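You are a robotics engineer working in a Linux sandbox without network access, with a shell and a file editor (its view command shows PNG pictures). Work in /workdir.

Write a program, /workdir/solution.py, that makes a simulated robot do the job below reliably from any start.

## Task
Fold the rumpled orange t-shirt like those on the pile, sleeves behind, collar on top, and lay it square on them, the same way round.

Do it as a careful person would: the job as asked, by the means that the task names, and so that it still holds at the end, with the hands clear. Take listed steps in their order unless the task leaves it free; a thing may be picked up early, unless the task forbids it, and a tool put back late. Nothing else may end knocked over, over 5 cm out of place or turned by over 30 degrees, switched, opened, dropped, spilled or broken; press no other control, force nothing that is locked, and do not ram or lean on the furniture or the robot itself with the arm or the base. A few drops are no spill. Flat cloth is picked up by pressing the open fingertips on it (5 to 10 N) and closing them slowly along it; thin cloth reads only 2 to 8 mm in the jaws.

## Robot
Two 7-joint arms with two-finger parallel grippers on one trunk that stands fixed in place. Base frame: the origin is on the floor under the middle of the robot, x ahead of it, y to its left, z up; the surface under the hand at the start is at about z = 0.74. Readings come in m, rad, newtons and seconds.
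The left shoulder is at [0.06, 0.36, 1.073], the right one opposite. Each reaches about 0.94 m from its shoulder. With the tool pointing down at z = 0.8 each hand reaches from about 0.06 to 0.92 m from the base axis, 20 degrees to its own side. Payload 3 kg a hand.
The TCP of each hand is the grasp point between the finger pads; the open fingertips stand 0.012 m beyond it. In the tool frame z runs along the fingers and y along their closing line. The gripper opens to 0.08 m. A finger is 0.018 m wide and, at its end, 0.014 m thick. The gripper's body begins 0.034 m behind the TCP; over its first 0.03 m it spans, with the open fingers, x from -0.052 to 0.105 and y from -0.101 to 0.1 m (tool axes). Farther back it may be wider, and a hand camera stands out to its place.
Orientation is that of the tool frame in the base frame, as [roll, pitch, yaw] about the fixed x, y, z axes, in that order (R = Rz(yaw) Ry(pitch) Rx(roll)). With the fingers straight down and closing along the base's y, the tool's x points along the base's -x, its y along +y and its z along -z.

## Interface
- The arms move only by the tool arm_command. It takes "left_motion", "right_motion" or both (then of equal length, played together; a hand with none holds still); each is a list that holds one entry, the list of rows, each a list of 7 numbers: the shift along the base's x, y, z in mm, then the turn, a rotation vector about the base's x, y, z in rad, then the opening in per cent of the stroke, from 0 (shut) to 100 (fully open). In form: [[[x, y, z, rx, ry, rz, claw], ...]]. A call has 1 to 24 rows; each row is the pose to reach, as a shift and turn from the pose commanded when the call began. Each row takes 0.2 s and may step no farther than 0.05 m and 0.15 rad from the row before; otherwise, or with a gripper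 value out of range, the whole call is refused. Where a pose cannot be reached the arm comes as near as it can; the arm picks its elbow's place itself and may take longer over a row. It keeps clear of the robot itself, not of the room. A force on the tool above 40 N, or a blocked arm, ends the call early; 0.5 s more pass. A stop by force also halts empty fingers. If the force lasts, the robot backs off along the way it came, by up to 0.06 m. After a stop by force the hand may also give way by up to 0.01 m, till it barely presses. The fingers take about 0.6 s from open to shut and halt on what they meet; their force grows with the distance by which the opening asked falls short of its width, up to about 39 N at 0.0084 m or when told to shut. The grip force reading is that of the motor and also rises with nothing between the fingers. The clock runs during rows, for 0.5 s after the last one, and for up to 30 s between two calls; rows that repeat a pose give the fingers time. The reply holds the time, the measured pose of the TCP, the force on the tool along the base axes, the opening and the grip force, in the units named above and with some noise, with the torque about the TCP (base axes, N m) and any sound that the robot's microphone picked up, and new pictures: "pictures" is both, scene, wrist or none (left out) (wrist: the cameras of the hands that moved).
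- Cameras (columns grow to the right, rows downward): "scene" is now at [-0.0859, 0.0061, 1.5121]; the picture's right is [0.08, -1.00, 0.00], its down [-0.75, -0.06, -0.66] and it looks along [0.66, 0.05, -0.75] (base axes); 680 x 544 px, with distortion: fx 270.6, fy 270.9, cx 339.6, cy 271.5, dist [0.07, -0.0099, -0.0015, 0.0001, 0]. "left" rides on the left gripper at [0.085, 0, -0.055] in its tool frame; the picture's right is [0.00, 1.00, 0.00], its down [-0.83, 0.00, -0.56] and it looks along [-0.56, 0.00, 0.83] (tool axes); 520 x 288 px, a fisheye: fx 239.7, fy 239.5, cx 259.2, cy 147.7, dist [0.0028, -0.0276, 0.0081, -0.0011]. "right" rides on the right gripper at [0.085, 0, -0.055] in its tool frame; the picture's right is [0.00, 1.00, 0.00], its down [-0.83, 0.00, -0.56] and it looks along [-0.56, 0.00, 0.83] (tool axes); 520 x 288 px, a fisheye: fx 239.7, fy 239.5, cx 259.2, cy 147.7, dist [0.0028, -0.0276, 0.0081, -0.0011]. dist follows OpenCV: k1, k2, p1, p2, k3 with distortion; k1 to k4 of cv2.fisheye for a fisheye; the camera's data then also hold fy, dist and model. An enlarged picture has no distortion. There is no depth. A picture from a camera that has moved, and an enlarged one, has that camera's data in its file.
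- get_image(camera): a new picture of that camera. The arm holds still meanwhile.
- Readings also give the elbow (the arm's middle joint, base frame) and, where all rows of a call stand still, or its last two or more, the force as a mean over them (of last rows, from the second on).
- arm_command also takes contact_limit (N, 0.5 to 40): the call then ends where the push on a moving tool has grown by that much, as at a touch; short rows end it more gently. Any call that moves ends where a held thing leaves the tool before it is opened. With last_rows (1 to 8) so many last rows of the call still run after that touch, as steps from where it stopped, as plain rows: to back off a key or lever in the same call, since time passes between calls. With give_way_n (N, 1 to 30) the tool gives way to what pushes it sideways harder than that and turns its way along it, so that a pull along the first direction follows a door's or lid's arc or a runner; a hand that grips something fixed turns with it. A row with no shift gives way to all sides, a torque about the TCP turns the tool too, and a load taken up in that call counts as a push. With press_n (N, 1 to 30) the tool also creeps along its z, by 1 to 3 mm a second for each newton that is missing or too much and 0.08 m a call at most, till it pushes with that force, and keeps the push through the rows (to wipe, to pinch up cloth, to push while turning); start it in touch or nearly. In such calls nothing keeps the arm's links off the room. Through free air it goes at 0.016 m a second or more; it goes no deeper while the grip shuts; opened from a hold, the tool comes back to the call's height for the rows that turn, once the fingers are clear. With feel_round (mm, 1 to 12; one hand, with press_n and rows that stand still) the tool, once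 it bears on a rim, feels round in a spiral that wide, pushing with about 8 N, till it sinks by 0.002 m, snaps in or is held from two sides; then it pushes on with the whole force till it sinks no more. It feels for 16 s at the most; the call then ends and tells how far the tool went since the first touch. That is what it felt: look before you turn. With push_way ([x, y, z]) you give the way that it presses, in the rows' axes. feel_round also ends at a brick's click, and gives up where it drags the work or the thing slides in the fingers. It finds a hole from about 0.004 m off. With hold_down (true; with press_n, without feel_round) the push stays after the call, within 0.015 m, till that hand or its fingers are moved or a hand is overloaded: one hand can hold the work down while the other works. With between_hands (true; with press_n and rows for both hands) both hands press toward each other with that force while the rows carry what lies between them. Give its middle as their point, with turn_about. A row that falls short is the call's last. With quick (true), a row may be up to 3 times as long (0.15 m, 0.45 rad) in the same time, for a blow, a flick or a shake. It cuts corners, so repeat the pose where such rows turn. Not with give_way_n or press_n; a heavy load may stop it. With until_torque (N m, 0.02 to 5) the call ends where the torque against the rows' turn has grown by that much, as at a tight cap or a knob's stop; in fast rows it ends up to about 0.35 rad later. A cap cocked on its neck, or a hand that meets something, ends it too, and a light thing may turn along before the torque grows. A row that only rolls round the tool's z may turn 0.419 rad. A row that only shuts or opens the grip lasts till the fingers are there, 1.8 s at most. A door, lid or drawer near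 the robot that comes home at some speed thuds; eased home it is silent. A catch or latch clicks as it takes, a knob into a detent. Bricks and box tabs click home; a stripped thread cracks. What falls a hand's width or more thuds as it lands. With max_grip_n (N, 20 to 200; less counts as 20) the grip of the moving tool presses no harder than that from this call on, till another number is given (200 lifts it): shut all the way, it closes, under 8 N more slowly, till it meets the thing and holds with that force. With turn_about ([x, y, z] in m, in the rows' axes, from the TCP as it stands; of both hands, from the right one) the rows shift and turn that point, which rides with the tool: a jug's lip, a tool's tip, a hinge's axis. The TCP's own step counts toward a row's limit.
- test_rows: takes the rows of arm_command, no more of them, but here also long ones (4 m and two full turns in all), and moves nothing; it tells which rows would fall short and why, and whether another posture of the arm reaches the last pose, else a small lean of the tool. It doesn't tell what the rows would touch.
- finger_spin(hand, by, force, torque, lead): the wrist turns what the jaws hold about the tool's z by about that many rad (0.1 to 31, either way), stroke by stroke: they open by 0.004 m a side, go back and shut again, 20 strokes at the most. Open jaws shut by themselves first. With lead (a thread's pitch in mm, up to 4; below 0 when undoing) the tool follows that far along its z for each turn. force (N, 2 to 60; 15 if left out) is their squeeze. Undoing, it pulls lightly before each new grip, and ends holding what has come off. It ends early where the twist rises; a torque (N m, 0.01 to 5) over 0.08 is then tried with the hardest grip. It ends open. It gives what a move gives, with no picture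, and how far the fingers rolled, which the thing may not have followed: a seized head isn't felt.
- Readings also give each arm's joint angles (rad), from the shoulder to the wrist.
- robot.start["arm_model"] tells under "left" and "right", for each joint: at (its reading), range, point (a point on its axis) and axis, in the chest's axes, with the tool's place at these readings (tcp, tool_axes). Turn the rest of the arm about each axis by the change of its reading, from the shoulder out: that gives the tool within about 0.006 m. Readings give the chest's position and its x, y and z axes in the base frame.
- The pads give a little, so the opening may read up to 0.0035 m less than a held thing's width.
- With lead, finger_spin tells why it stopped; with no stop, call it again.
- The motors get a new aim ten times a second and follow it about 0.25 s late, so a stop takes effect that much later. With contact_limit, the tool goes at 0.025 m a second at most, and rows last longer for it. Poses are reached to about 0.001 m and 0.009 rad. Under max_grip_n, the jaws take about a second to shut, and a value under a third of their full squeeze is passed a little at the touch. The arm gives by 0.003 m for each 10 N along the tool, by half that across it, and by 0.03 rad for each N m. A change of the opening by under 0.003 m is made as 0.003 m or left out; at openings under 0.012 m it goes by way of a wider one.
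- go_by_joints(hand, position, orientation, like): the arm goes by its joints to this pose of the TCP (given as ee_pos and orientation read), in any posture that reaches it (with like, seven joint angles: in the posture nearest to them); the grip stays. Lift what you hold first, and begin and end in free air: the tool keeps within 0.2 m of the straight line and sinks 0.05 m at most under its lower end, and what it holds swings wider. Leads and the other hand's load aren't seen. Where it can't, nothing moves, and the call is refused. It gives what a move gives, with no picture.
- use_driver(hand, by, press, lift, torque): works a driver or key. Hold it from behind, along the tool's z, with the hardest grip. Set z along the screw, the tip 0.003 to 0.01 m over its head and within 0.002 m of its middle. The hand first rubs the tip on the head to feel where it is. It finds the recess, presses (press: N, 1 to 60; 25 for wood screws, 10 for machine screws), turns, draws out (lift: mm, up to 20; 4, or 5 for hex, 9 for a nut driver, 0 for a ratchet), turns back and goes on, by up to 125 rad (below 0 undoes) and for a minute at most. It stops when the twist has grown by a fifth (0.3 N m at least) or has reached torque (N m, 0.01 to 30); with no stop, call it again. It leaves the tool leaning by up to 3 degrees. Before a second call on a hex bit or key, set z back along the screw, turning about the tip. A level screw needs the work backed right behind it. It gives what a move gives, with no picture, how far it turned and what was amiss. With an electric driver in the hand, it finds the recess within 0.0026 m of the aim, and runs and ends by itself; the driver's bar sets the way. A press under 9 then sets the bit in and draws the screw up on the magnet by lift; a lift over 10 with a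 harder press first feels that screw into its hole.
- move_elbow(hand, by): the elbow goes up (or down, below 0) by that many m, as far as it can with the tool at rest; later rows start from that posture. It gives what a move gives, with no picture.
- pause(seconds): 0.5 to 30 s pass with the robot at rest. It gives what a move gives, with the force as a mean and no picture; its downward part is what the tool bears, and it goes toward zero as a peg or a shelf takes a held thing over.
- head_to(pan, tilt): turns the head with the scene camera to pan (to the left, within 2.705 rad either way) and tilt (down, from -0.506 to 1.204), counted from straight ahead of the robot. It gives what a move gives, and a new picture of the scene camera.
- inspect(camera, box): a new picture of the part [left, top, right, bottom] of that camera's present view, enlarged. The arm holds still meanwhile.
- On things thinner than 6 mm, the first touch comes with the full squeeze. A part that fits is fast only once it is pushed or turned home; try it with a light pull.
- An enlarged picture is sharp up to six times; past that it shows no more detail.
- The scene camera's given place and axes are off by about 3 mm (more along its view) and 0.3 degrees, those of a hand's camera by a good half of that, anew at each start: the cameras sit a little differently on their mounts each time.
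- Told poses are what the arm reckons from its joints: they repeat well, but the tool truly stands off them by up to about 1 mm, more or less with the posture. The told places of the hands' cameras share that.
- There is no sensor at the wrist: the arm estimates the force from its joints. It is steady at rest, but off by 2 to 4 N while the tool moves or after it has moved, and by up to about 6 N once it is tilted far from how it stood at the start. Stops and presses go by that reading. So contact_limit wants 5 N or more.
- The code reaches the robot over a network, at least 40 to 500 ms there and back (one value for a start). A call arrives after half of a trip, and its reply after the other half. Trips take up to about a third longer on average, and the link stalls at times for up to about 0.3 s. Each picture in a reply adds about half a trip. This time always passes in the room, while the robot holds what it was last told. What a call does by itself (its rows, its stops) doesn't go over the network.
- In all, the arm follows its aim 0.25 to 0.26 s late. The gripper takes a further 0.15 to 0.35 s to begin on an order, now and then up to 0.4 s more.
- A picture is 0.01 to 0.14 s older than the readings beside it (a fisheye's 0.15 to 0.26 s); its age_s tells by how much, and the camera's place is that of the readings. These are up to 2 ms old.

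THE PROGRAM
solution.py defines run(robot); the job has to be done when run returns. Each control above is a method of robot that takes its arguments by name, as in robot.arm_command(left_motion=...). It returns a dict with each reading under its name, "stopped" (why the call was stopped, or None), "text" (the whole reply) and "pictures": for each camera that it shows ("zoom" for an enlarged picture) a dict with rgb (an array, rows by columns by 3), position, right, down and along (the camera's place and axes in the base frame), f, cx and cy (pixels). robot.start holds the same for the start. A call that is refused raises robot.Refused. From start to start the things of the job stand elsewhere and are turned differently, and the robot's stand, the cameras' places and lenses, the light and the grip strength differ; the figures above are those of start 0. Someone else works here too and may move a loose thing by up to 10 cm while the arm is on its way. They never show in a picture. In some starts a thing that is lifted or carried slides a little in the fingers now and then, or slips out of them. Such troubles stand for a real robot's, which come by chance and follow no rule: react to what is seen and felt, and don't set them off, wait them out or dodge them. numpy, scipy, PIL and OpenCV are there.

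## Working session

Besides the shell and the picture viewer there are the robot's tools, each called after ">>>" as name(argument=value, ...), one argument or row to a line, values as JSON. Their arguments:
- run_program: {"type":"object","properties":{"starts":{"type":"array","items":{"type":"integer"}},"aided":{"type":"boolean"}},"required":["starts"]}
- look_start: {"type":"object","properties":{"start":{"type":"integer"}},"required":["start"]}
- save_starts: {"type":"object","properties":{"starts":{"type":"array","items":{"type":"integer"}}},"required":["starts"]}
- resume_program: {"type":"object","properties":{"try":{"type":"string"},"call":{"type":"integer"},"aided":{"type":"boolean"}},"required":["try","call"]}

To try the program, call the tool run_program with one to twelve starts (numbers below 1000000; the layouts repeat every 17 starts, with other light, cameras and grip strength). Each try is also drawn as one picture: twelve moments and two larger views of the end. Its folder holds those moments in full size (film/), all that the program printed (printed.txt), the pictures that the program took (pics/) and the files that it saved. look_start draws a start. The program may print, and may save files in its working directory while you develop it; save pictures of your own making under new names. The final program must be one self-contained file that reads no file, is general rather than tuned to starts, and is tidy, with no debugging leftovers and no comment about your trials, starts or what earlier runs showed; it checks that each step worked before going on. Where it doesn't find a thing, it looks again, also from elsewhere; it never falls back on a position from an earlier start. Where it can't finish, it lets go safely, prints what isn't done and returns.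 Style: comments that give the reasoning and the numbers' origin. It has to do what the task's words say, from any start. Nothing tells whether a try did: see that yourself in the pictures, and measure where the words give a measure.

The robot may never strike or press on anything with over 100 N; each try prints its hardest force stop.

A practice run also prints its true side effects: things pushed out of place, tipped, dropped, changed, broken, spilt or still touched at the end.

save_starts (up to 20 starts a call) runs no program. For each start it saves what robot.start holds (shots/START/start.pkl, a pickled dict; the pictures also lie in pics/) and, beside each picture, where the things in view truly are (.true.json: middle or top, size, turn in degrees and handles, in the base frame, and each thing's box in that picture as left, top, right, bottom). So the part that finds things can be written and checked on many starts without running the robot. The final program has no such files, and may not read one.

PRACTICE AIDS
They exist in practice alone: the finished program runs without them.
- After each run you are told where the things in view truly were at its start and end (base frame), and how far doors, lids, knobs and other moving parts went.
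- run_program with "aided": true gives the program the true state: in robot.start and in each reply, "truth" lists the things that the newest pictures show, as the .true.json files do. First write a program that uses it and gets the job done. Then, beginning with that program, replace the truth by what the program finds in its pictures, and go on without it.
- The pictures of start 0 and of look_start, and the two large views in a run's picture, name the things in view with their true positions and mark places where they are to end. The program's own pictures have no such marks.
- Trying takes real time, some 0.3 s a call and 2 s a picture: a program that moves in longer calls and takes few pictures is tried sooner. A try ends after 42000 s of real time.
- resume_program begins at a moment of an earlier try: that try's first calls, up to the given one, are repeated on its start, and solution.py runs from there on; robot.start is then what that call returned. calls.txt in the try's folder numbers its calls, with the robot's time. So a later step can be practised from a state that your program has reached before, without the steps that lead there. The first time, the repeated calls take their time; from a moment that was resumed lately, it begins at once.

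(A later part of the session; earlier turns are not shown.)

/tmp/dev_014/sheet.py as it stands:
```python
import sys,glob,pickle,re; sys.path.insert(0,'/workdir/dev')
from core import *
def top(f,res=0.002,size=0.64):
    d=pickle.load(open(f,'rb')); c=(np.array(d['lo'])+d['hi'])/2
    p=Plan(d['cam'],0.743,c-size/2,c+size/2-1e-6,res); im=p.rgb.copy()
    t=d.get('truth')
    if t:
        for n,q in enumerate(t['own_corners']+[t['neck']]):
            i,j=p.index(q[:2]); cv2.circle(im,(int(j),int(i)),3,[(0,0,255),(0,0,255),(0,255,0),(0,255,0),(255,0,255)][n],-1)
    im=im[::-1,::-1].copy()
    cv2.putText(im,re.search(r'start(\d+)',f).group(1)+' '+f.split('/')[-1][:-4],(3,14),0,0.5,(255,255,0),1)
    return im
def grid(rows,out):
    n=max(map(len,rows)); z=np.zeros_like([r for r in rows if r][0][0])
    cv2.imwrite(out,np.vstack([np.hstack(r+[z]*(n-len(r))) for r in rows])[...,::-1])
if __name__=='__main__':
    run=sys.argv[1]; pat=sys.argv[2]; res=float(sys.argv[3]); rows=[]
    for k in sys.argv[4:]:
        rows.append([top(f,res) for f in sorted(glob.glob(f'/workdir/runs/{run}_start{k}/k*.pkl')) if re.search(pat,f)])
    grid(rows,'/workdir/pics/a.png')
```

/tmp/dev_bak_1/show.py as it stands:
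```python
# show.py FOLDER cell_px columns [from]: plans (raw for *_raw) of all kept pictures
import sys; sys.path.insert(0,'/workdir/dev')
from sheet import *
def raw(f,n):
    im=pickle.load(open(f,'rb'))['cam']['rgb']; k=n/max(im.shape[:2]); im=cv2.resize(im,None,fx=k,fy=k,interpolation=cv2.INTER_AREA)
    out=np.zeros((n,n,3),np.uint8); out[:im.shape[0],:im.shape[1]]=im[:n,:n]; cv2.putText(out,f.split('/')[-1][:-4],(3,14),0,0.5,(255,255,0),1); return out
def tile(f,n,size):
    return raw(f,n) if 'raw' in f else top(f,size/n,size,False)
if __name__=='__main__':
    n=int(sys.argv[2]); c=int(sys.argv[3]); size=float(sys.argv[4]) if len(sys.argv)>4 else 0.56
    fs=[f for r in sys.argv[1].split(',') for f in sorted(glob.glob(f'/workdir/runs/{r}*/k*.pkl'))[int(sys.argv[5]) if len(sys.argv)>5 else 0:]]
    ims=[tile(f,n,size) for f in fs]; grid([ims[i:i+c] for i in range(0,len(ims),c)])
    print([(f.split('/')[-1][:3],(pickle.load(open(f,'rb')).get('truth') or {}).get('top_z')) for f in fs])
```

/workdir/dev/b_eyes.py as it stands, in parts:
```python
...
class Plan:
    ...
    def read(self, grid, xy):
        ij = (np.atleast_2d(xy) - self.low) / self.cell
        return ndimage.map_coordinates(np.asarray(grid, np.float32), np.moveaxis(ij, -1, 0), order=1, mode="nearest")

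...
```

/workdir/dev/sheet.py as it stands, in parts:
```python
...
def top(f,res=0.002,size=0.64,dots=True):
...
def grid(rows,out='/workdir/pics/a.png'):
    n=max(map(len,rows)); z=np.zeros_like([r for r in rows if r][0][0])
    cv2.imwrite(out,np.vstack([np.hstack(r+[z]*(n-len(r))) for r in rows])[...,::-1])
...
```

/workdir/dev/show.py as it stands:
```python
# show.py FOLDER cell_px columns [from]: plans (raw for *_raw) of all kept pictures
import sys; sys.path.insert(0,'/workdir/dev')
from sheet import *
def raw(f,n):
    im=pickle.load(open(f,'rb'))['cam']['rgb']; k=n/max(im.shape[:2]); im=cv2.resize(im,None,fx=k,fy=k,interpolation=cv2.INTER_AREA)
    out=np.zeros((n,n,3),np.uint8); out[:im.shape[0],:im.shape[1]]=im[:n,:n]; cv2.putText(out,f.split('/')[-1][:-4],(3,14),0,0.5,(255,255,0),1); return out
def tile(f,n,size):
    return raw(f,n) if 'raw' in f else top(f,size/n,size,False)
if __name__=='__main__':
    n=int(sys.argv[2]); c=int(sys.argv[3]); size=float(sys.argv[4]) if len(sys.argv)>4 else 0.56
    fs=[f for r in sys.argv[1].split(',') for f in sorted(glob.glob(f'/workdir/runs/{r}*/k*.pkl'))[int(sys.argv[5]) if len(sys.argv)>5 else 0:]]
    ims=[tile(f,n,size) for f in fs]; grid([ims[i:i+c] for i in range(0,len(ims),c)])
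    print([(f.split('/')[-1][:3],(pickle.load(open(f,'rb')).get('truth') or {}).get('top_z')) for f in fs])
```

View /workdir/pics/a.png

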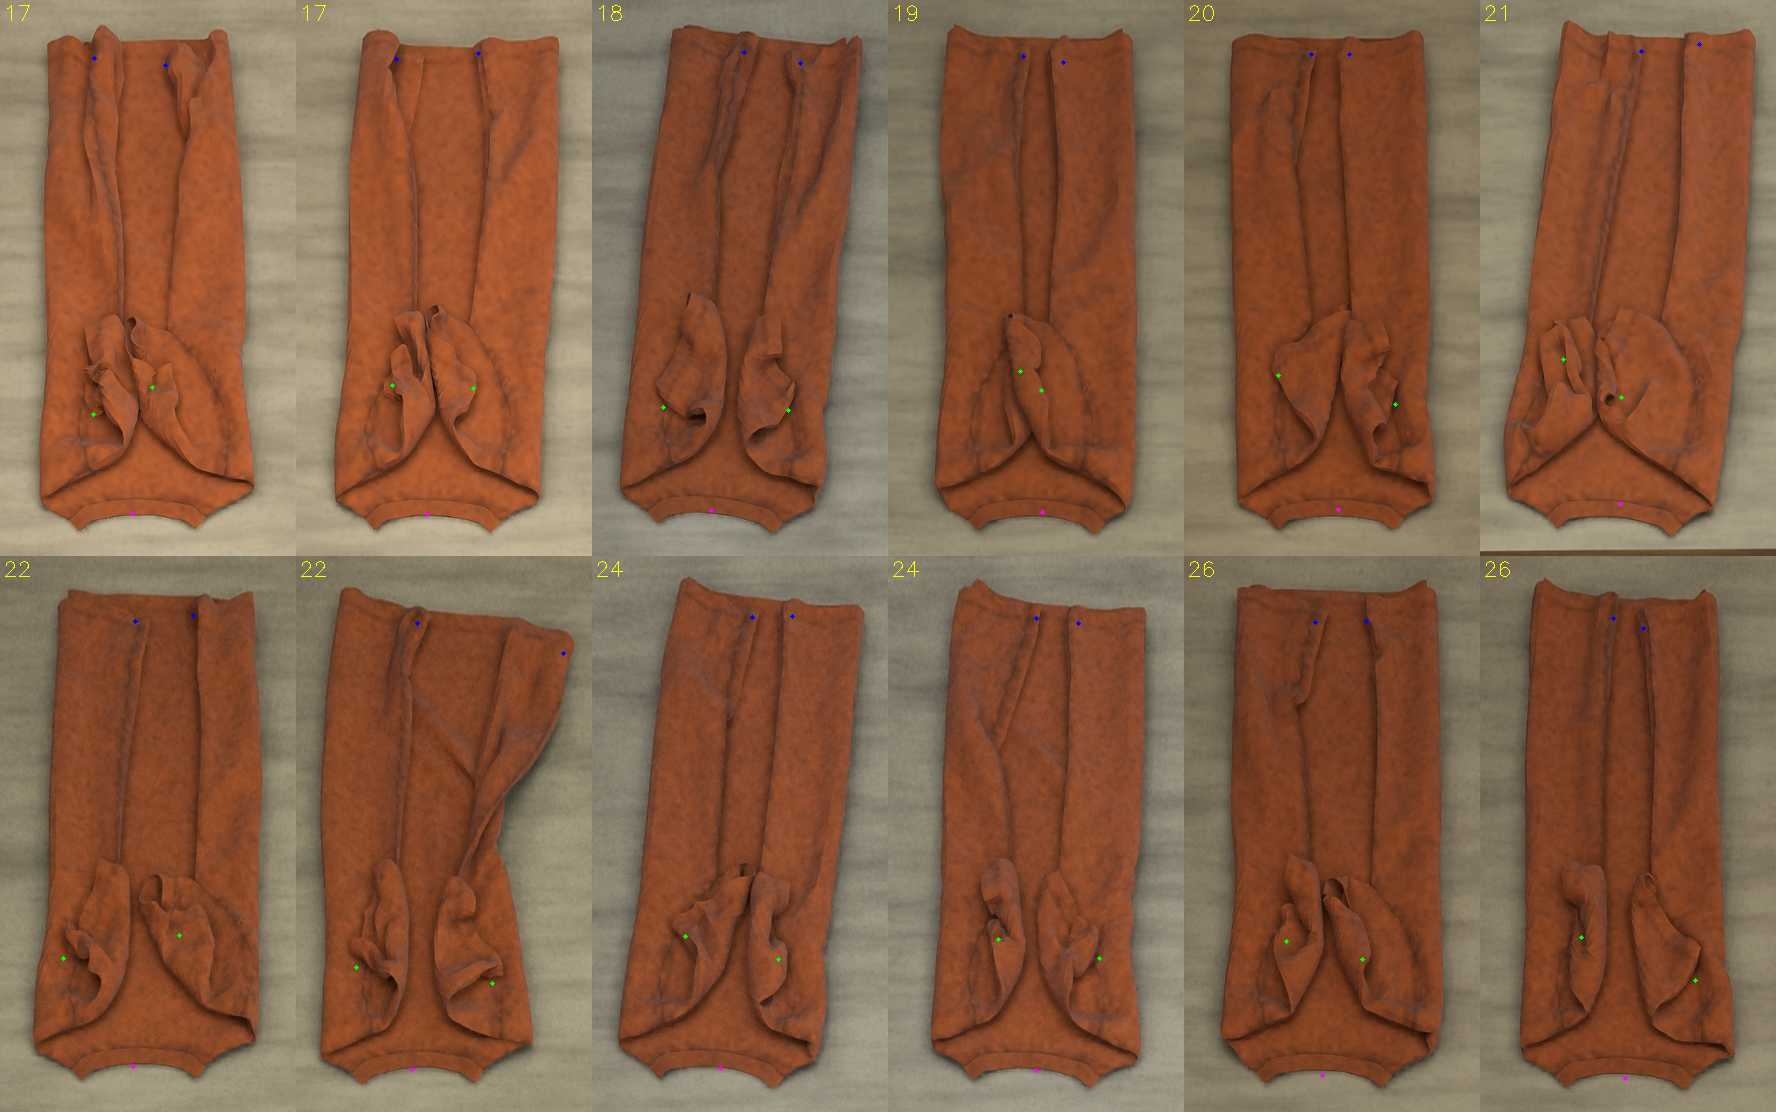

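```bash
cd /workdir/dev; cat p5.py; ls ../runs/023_start1; head -c 2500 ../runs/023_start1/printed.txt; head -c 2500 ../runs/023_start1/full.txt; for k in 17 18 19 20 21 22 24 26 27 28 30 33; do echo "$k: $(grep -E '^(HOLD|MISHAP|FLAT|RESTART|NOT DONE)' ../runs/024_start$k/full.txt | awk '{ if ($1=="HOLD") printf "%s ", $2; else if ($1=="FLAT") printf "FLAT | "; else printf "[%s] ", substr($0,1,45) }')"; done
```

```text
def run(robot):
    arms = Arms(robot)
    top = 0.74

    def line(f, v, height, splay):
        out = {}
        for h, s in zip(HANDS, splay):
            yaw = f.angle - SIDE[h] * math.pi / 2
            out[h] = arms.aim(h, at(f.place([SIDE[h] * 0.066, v]), top + TIP + height), yaw, 50, lean=way(yaw) * s)
        return out

    def test(stages):
        rows = {h + "_motion": [[[*map(float, (st[h].pos - arms.pose[h].pos) * 1000), *map(float, (st[h].rotation() * arms.pose[h].rotation().inv()).as_rotvec()), 50] for st in stages]] for h in HANDS}
        return robot.test_rows(**rows)["text"]
    pk = Frame(np.array([0.53, 0.05]), 0.0)
    arms.move({h: arms.aim(h, [0.55, SIDE[h] * 0.3, 1.1], -SIDE[h] * math.pi / 2, 50) for h in HANDS})
    res = {}
    for splay in ((0.22, 0.1), (0.35, 0.3)):
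        arms.move(line(pk, -0.03, 0.27, splay))
        t0 = time.time()
        for a in (-0.6, -0.3, 0.0, 0.3, 0.6):
            for x in (0.38, 0.42, 0.46, 0.5, 0.56, 0.62):
                for y in (-0.4, -0.33, -0.26, -0.2, -0.14):
                    f = Frame(np.array([x, y]), a)
                    st = [line(f, v, h, splay) for v, h in ((-0.105, 0.26), (-0.105, 0.235), (-0.03, 0.165), (0.045, 0.1), (0.085, 0.058))]
                    r = test(st); res[splay, a, x, y] = r
                    DEV(splay, a, x, y, round(max(np.linalg.norm(s["left"].lean) for s in st), 2), r.replace("\n", " / ")[:330])
        DEV("took", time.time() - t0)
    pickle.dump(res, open("res.pkl", "wb"))
calls.txt
film
film.png
full.txt
pics
printed.txt
res.pkl
solution.py
[6s t=3.0] 12 rows   | l [0.5499, 0.2999, 1.1] err=0 yaw=-1.57 lean=0.00 F=[-0.7, -0.5, -0.5] gap=0.04 g=0.0 q=[0.2, -0.2, -0.1, 2.2, -0.0, 1.1, -1.4] | r [0.5501, -0.3, 1.1] err=0 yaw=1.57 lean=0.00 F=[-0.6, 1.5, 1.3] gap=0.04 g=0.0 q=[0.2, -0.2, -0.1, 2.2, -0.0, 1.1, -1.4]
      T [[0.387, 0.038, 0.742], [0.478, 0.054, 0.742], [0.509, 0.081, 0.741], [0.326, 0.065, 0.741]] [0.447, 0.194, 0.742] 0.21 0.813
[12s t=5.7] 7 rows   | l [0.4996, 0.1158, 1.0217] err=1 yaw=-1.57 lean=0.22 F=[0.7, 0.5, -0.4] gap=0.04 g=0.0 q=[0.4, -0.1, 0.0, 2.4, 0.3, 0.8, -1.3] | r [0.5003, -0.0166, 1.0226] err=1 yaw=1.57 lean=0.10 F=[0.4, 1.2, 0.6] gap=0.04 g=0.1 q=[0.4, 0.1, 0.2, 2.1, 0.1, 0.9, -1.0]
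      T [[0.387, 0.038, 0.742], [0.478, 0.054, 0.742], [0.509, 0.081, 0.741], [0.326, 0.065, 0.741]] [0.447, 0.194, 0.742] 0.21 0.813
(0.22, 0.1) -0.6 0.38 -0.4 0.68 left hand would fall short: row 1 (row 1: the arm would meet the other arm; short by 0.034 m and 0.052 rad; another posture of the arm reaches the last pose) / right hand would fall short: row 1, 2, 3 (row 1: the arm would meet the robot's body; short by 0.035 m and 0.052 rad; another posture of the arm reaches the last pose)
(0.22, 0.1) -0.6 0.38 -0.33 0.28 left hand would fall short: row 1 (row 1: the arm would meet the other arm; short by 0.01 m and 0.017 rad; another posture of the arm reaches the last pose) / right hand would fall short: row 1, 2, 3, 4 (row 1: joint 2, 4 at its end (1 is at the shoulder); short by 0.021 m and 0.035 rad; another posture of the arm reaches the la
(0.22, 0.1) -0.6 0.38 -0.26 0.22 right hand would fall short: row 2, 3, 4, 5 (row 2: joint 2, 4 at its end (1 is at the shoulder); short by 0.024 m and 0.0 rad; another posture of the arm reaches the last pose)
(0.22, 0.1) -0.6 0.38 -0.2 0.22 left hand would fall short: row 4 (row 4: the arm would meet the other arm; short by 0.039 m and 0.0 rad; no clear posture reaches the last pose from here; it does with the tool turned by [0.262, 0.052, -0.035] rad about the base axes) / right hand would fall short: row 4 (row 4: the arm would meet the other arm; short by 0.039 
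(0.22, 0.1) -0.6 0.38 -0.14 0.22 every row is in reach
(0.22, 0.1) -0.6 0.42 -0.4 1.1 right hand would fall short: row 3 (row 3: the arm would meet the robot's body; short by 0.031 m and 0.0 rad; another posture of the arm reaches the last pose)
(0.22, 0.1) -0.6 0.42 -0.33 0.37 left hand would fall short: row 4 (row 4: the arm would meet the other arm; short by 0.039 m and 0.0 r17: rope ends hem FLAT | [RESTART stopped in row 15 (left hand): the ar] rope ends sleeves hem FLAT | [RESTART a hand fell short of its place] [NOT DONE a hand fell short of its place] 
18: rope ends [MISHAP stopped in row 2 (left hand): the forc] ends hem FLAT | [RESTART a hand fell short of its place] rope ends sleeves sleeves rope ends sleeves sleeves rope [NOT DONE the shirt could not be spread out] 
19: rope ends hem FLAT | [RESTART a hand fell short of its place] [RESTART a hand fell short of its place] [NOT DONE a hand fell short of its place] 
20: rope ends hem FLAT | [RESTART a hand fell short of its place] [RESTART a hand fell short of its place] [NOT DONE a hand fell short of its place] 
21: rope ends hem FLAT | [RESTART a hand fell short of its place] [RESTART a hand fell short of its place] [NOT DONE a hand fell short of its place] 
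22: rope ends hem FLAT | [RESTART the packet has fallen open] rope ends sleeves hem FLAT | [RESTART a hand fell short of its place] [NOT DONE a hand fell short of its place] 
24: rope ends hem FLAT | [RESTART the packet has fallen open] rope ends sleeves hem FLAT | [RESTART a hand fell short of its place] [NOT DONE a hand fell short of its place] 
26: rope ends hem FLAT | [RESTART the collar doesn't lie flat in the mi] rope ends sleeves sleeves rope ends sleeves hem FLAT | [RESTART stopped in row 3 (left hand): the hel] [NOT DONE stopped in row 3 (left hand): the he] 
27: rope ends sleeves hem FLAT | [RESTART stopped in row 5 (left hand): the arm] rope [MISHAP a hand fell short of its place] rope [MISHAP stopped in row 3 (right hand): the for] rope ends sleeves hem rope ends hem FLAT | [RESTART a hand fell short of its place] [NOT DONE a hand fell short of its place] 
28: rope ends hem FLAT | [RESTART a hand fell short of its place] [RESTART a hand fell short of its place] [NOT DONE a hand fell short of its place] 
30: rope ends sleeves sleeves rope ends sleeves hem rope [NOT DONE the shirt could not be spread out] 
33: rope ends hem FLAT | 
```

```bash
cd /workdir/dev; cat > /tmp/c.py <<'E'
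import sys; sys.path.insert(0,'/workdir/dev')
from show import *
def seq(k,skip,n=10):
    s=open(f'/workdir/runs/024_start{k}/full.txt').read(); ims=[]
    for m in list(re.finditer(r'\n(HOLD \w+|FLAT|NOT DONE the shirt)',s))[skip:skip+n]:
        q=int(re.findall(r'keep (\d+) look',s[:m.start()])[-1])
        f=glob.glob(f'/workdir/runs/024_start{k}/k{q:02d}*.pkl')[0]
        ims.append(top(f,0.002,0.64,True)); cv2.putText(ims[-1],m.group(1),(3,34),0,0.6,(255,255,0),1)
    return [ims[:5],ims[5:]]
grid(seq(18,5)+seq(30,0)+seq(26,4,9))
E
python3 /tmp/c.py
```

```text
(no output)
```

View /workdir/pics/a.png

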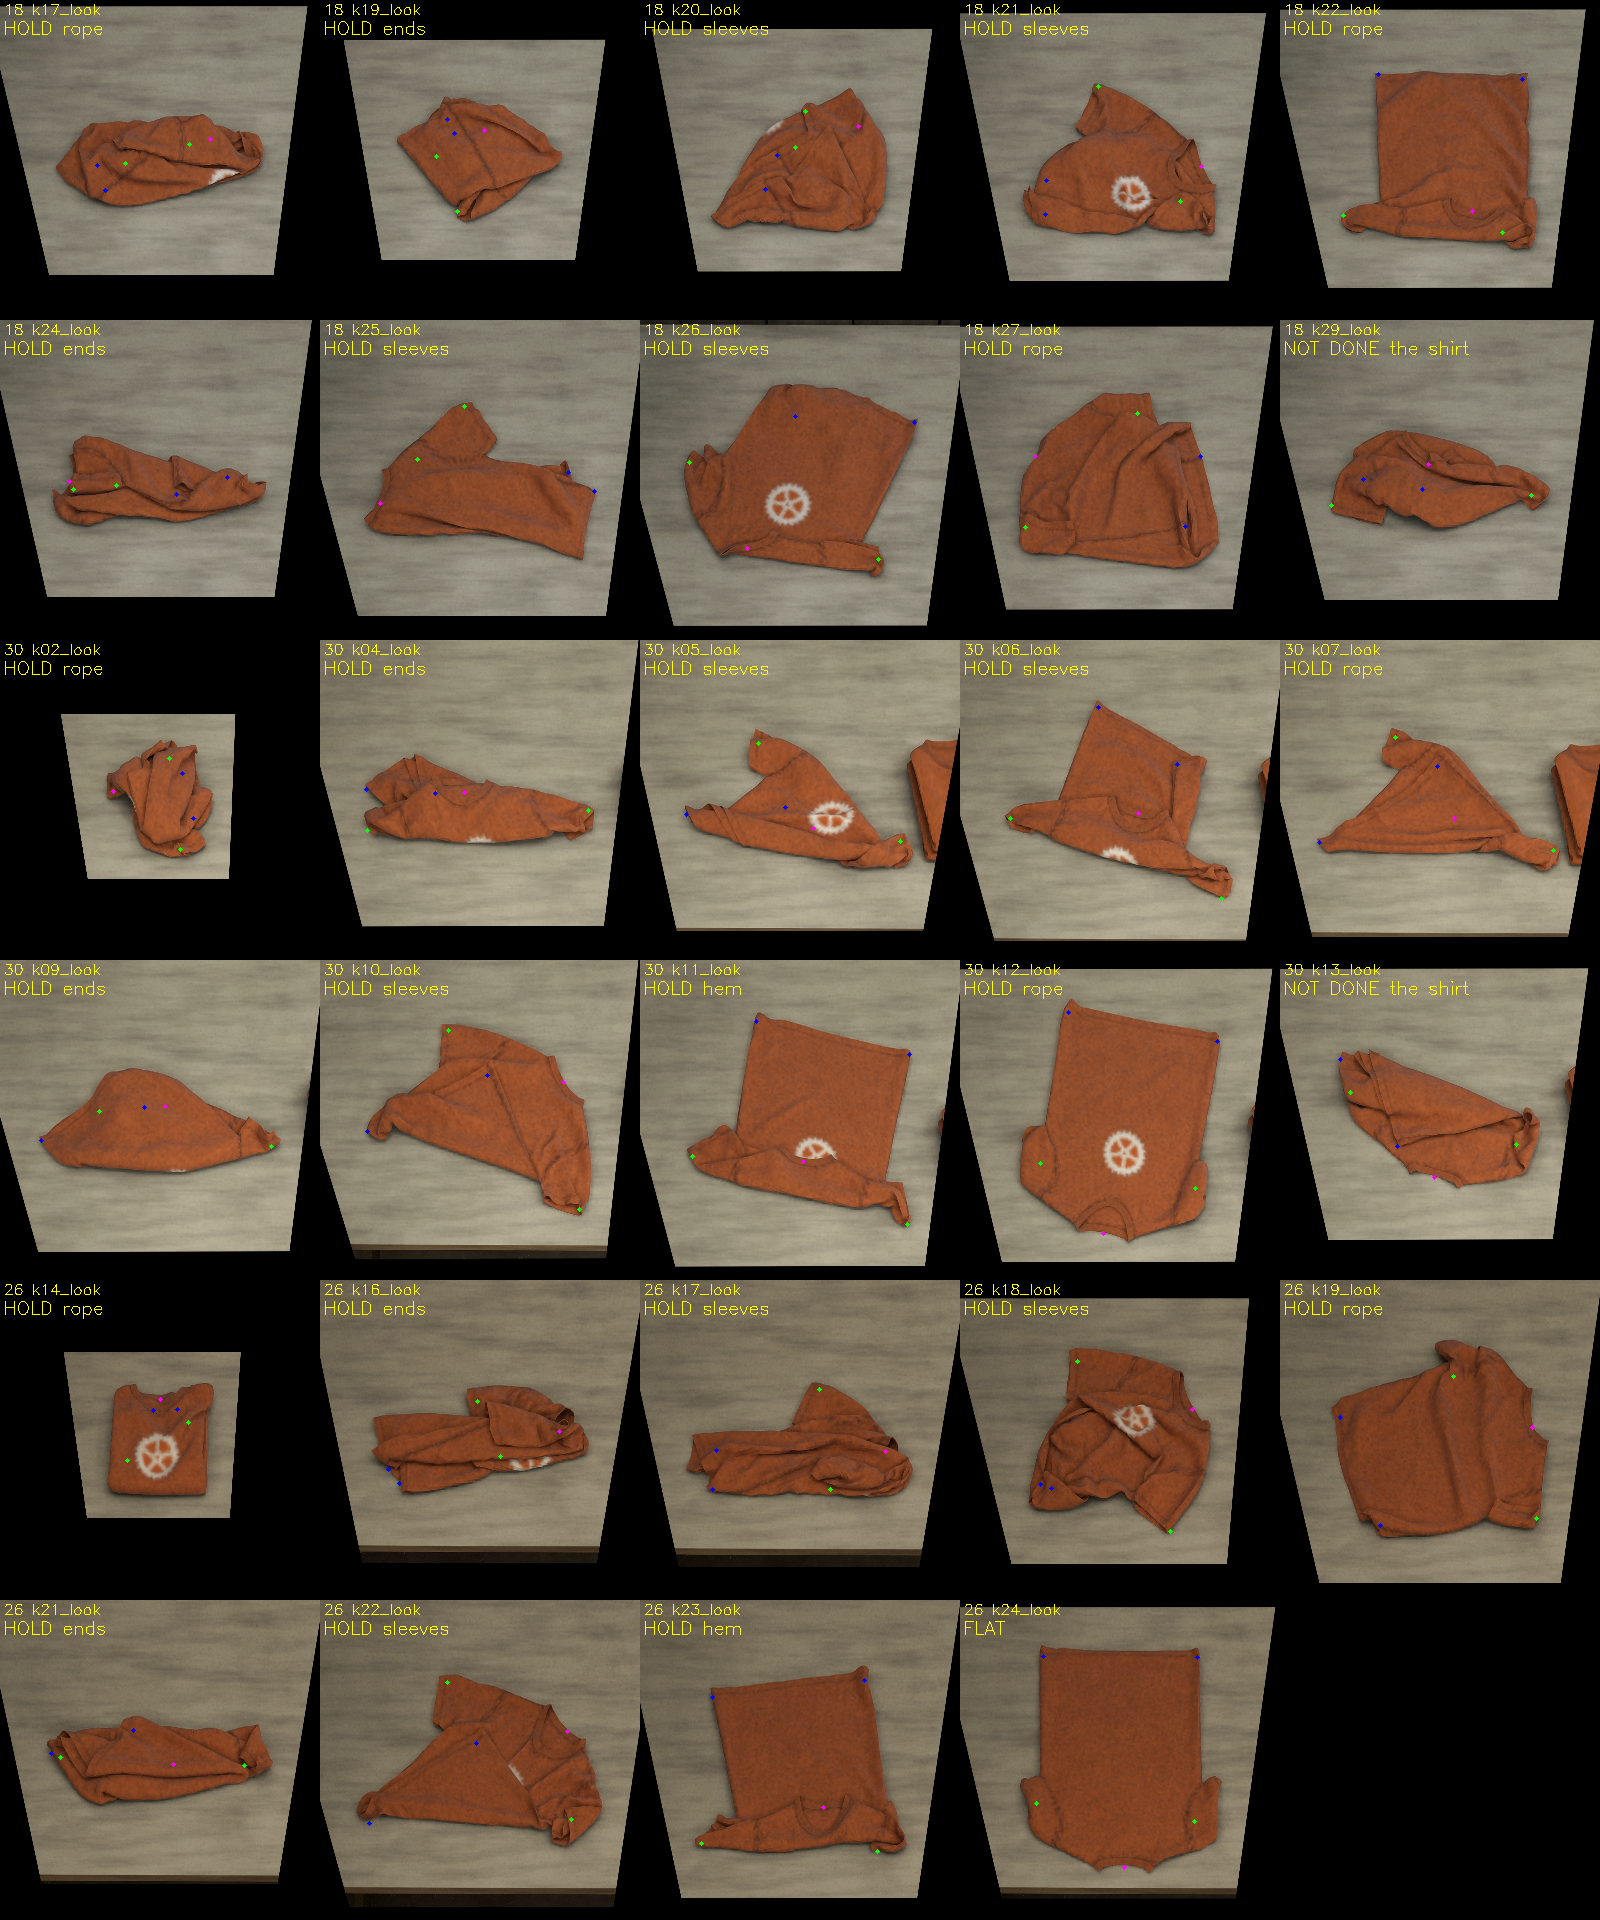

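```bash
cd /workdir/runs; for k in 17 18 22 24 26 27 30; do echo "$k: $(grep -E '^(HOLD|   hem [0-9]|FLAT|   keep .* look)' 024_start$k/full.txt | awk '{ if ($1=="HOLD") printf "%s | ", $2; else if ($1=="FLAT") printf "FLAT || "; else if ($1=="keep") k=$2; else printf "k%s:%s ", k, $2 }')"; done; grep -E '^   hem [0-9]' -A1 017_*/full.txt 024_*/full.txt | grep -B1 "HOLD hem" | grep -oE 'hem [0-9.]+$' | sort | uniq -c | tr '\n' ' '
```

```text
17: k2:19.0 rope | k4:11.8 ends | k5:0.9 hem | FLAT || k11:12.2 rope | k13:12.2 ends | k14:7.8 sleeves | k15:2.1 hem | FLAT || 
18: k2:20.4 rope | k4:9.8 ends | k5:10.2 ends | k6:1.5 hem | FLAT || k17:8.8 rope | k19:16.8 ends | k20:7.1 sleeves | k21:6.0 sleeves | k22:3.7 rope | k24:7.4 ends | k25:9.3 sleeves | k26:7.0 sleeves | k27:10.4 rope | 
22: k2:20.7 rope | k4:8.5 ends | k5:1.5 hem | FLAT || k17:11.0 rope | k19:9.6 ends | k20:10.3 sleeves | k21:2.0 hem | FLAT || 
24: k2:21.0 rope | k4:7.7 ends | k5:0.8 hem | FLAT || k17:7.0 rope | k19:11.9 ends | k20:10.8 sleeves | k21:3.4 hem | FLAT || 
26: k2:20.2 rope | k4:7.3 ends | k5:1.1 hem | FLAT || k14:16.1 rope | k16:9.8 ends | k17:10.4 sleeves | k18:6.5 sleeves | k19:9.5 rope | k21:10.4 ends | k22:9.6 sleeves | k23:1.9 hem | FLAT || 
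27: k2:20.1 rope | k4:7.2 ends | k5:10.4 sleeves | k6:2.5 hem | FLAT || k12:12.3 rope | k14:23.0 rope | k15:23.0 rope | k17:12.1 ends | k18:9.1 sleeves | k19:3.7 hem | rope | k21:10.8 ends | k22:1.7 hem | FLAT || 
30: k2:19.7 rope | k4:7.7 ends | k5:7.6 sleeves | k6:8.9 sleeves | k7:8.2 rope | k9:9.1 ends | k10:11.7 sleeves | k11:1.3 hem | rope | 
      2 hem 0.8       1 hem 0.9       4 hem 1.0       1 hem 1.1       2 hem 1.3       2 hem 1.4       4 hem 1.5       2 hem 1.6       2 hem 1.7       2 hem 1.9       1 hem 2.0       1 hem 2.1       2 hem 2.5       2 hem 2.9       1 hem 3.4       1 hem 3.7 
```

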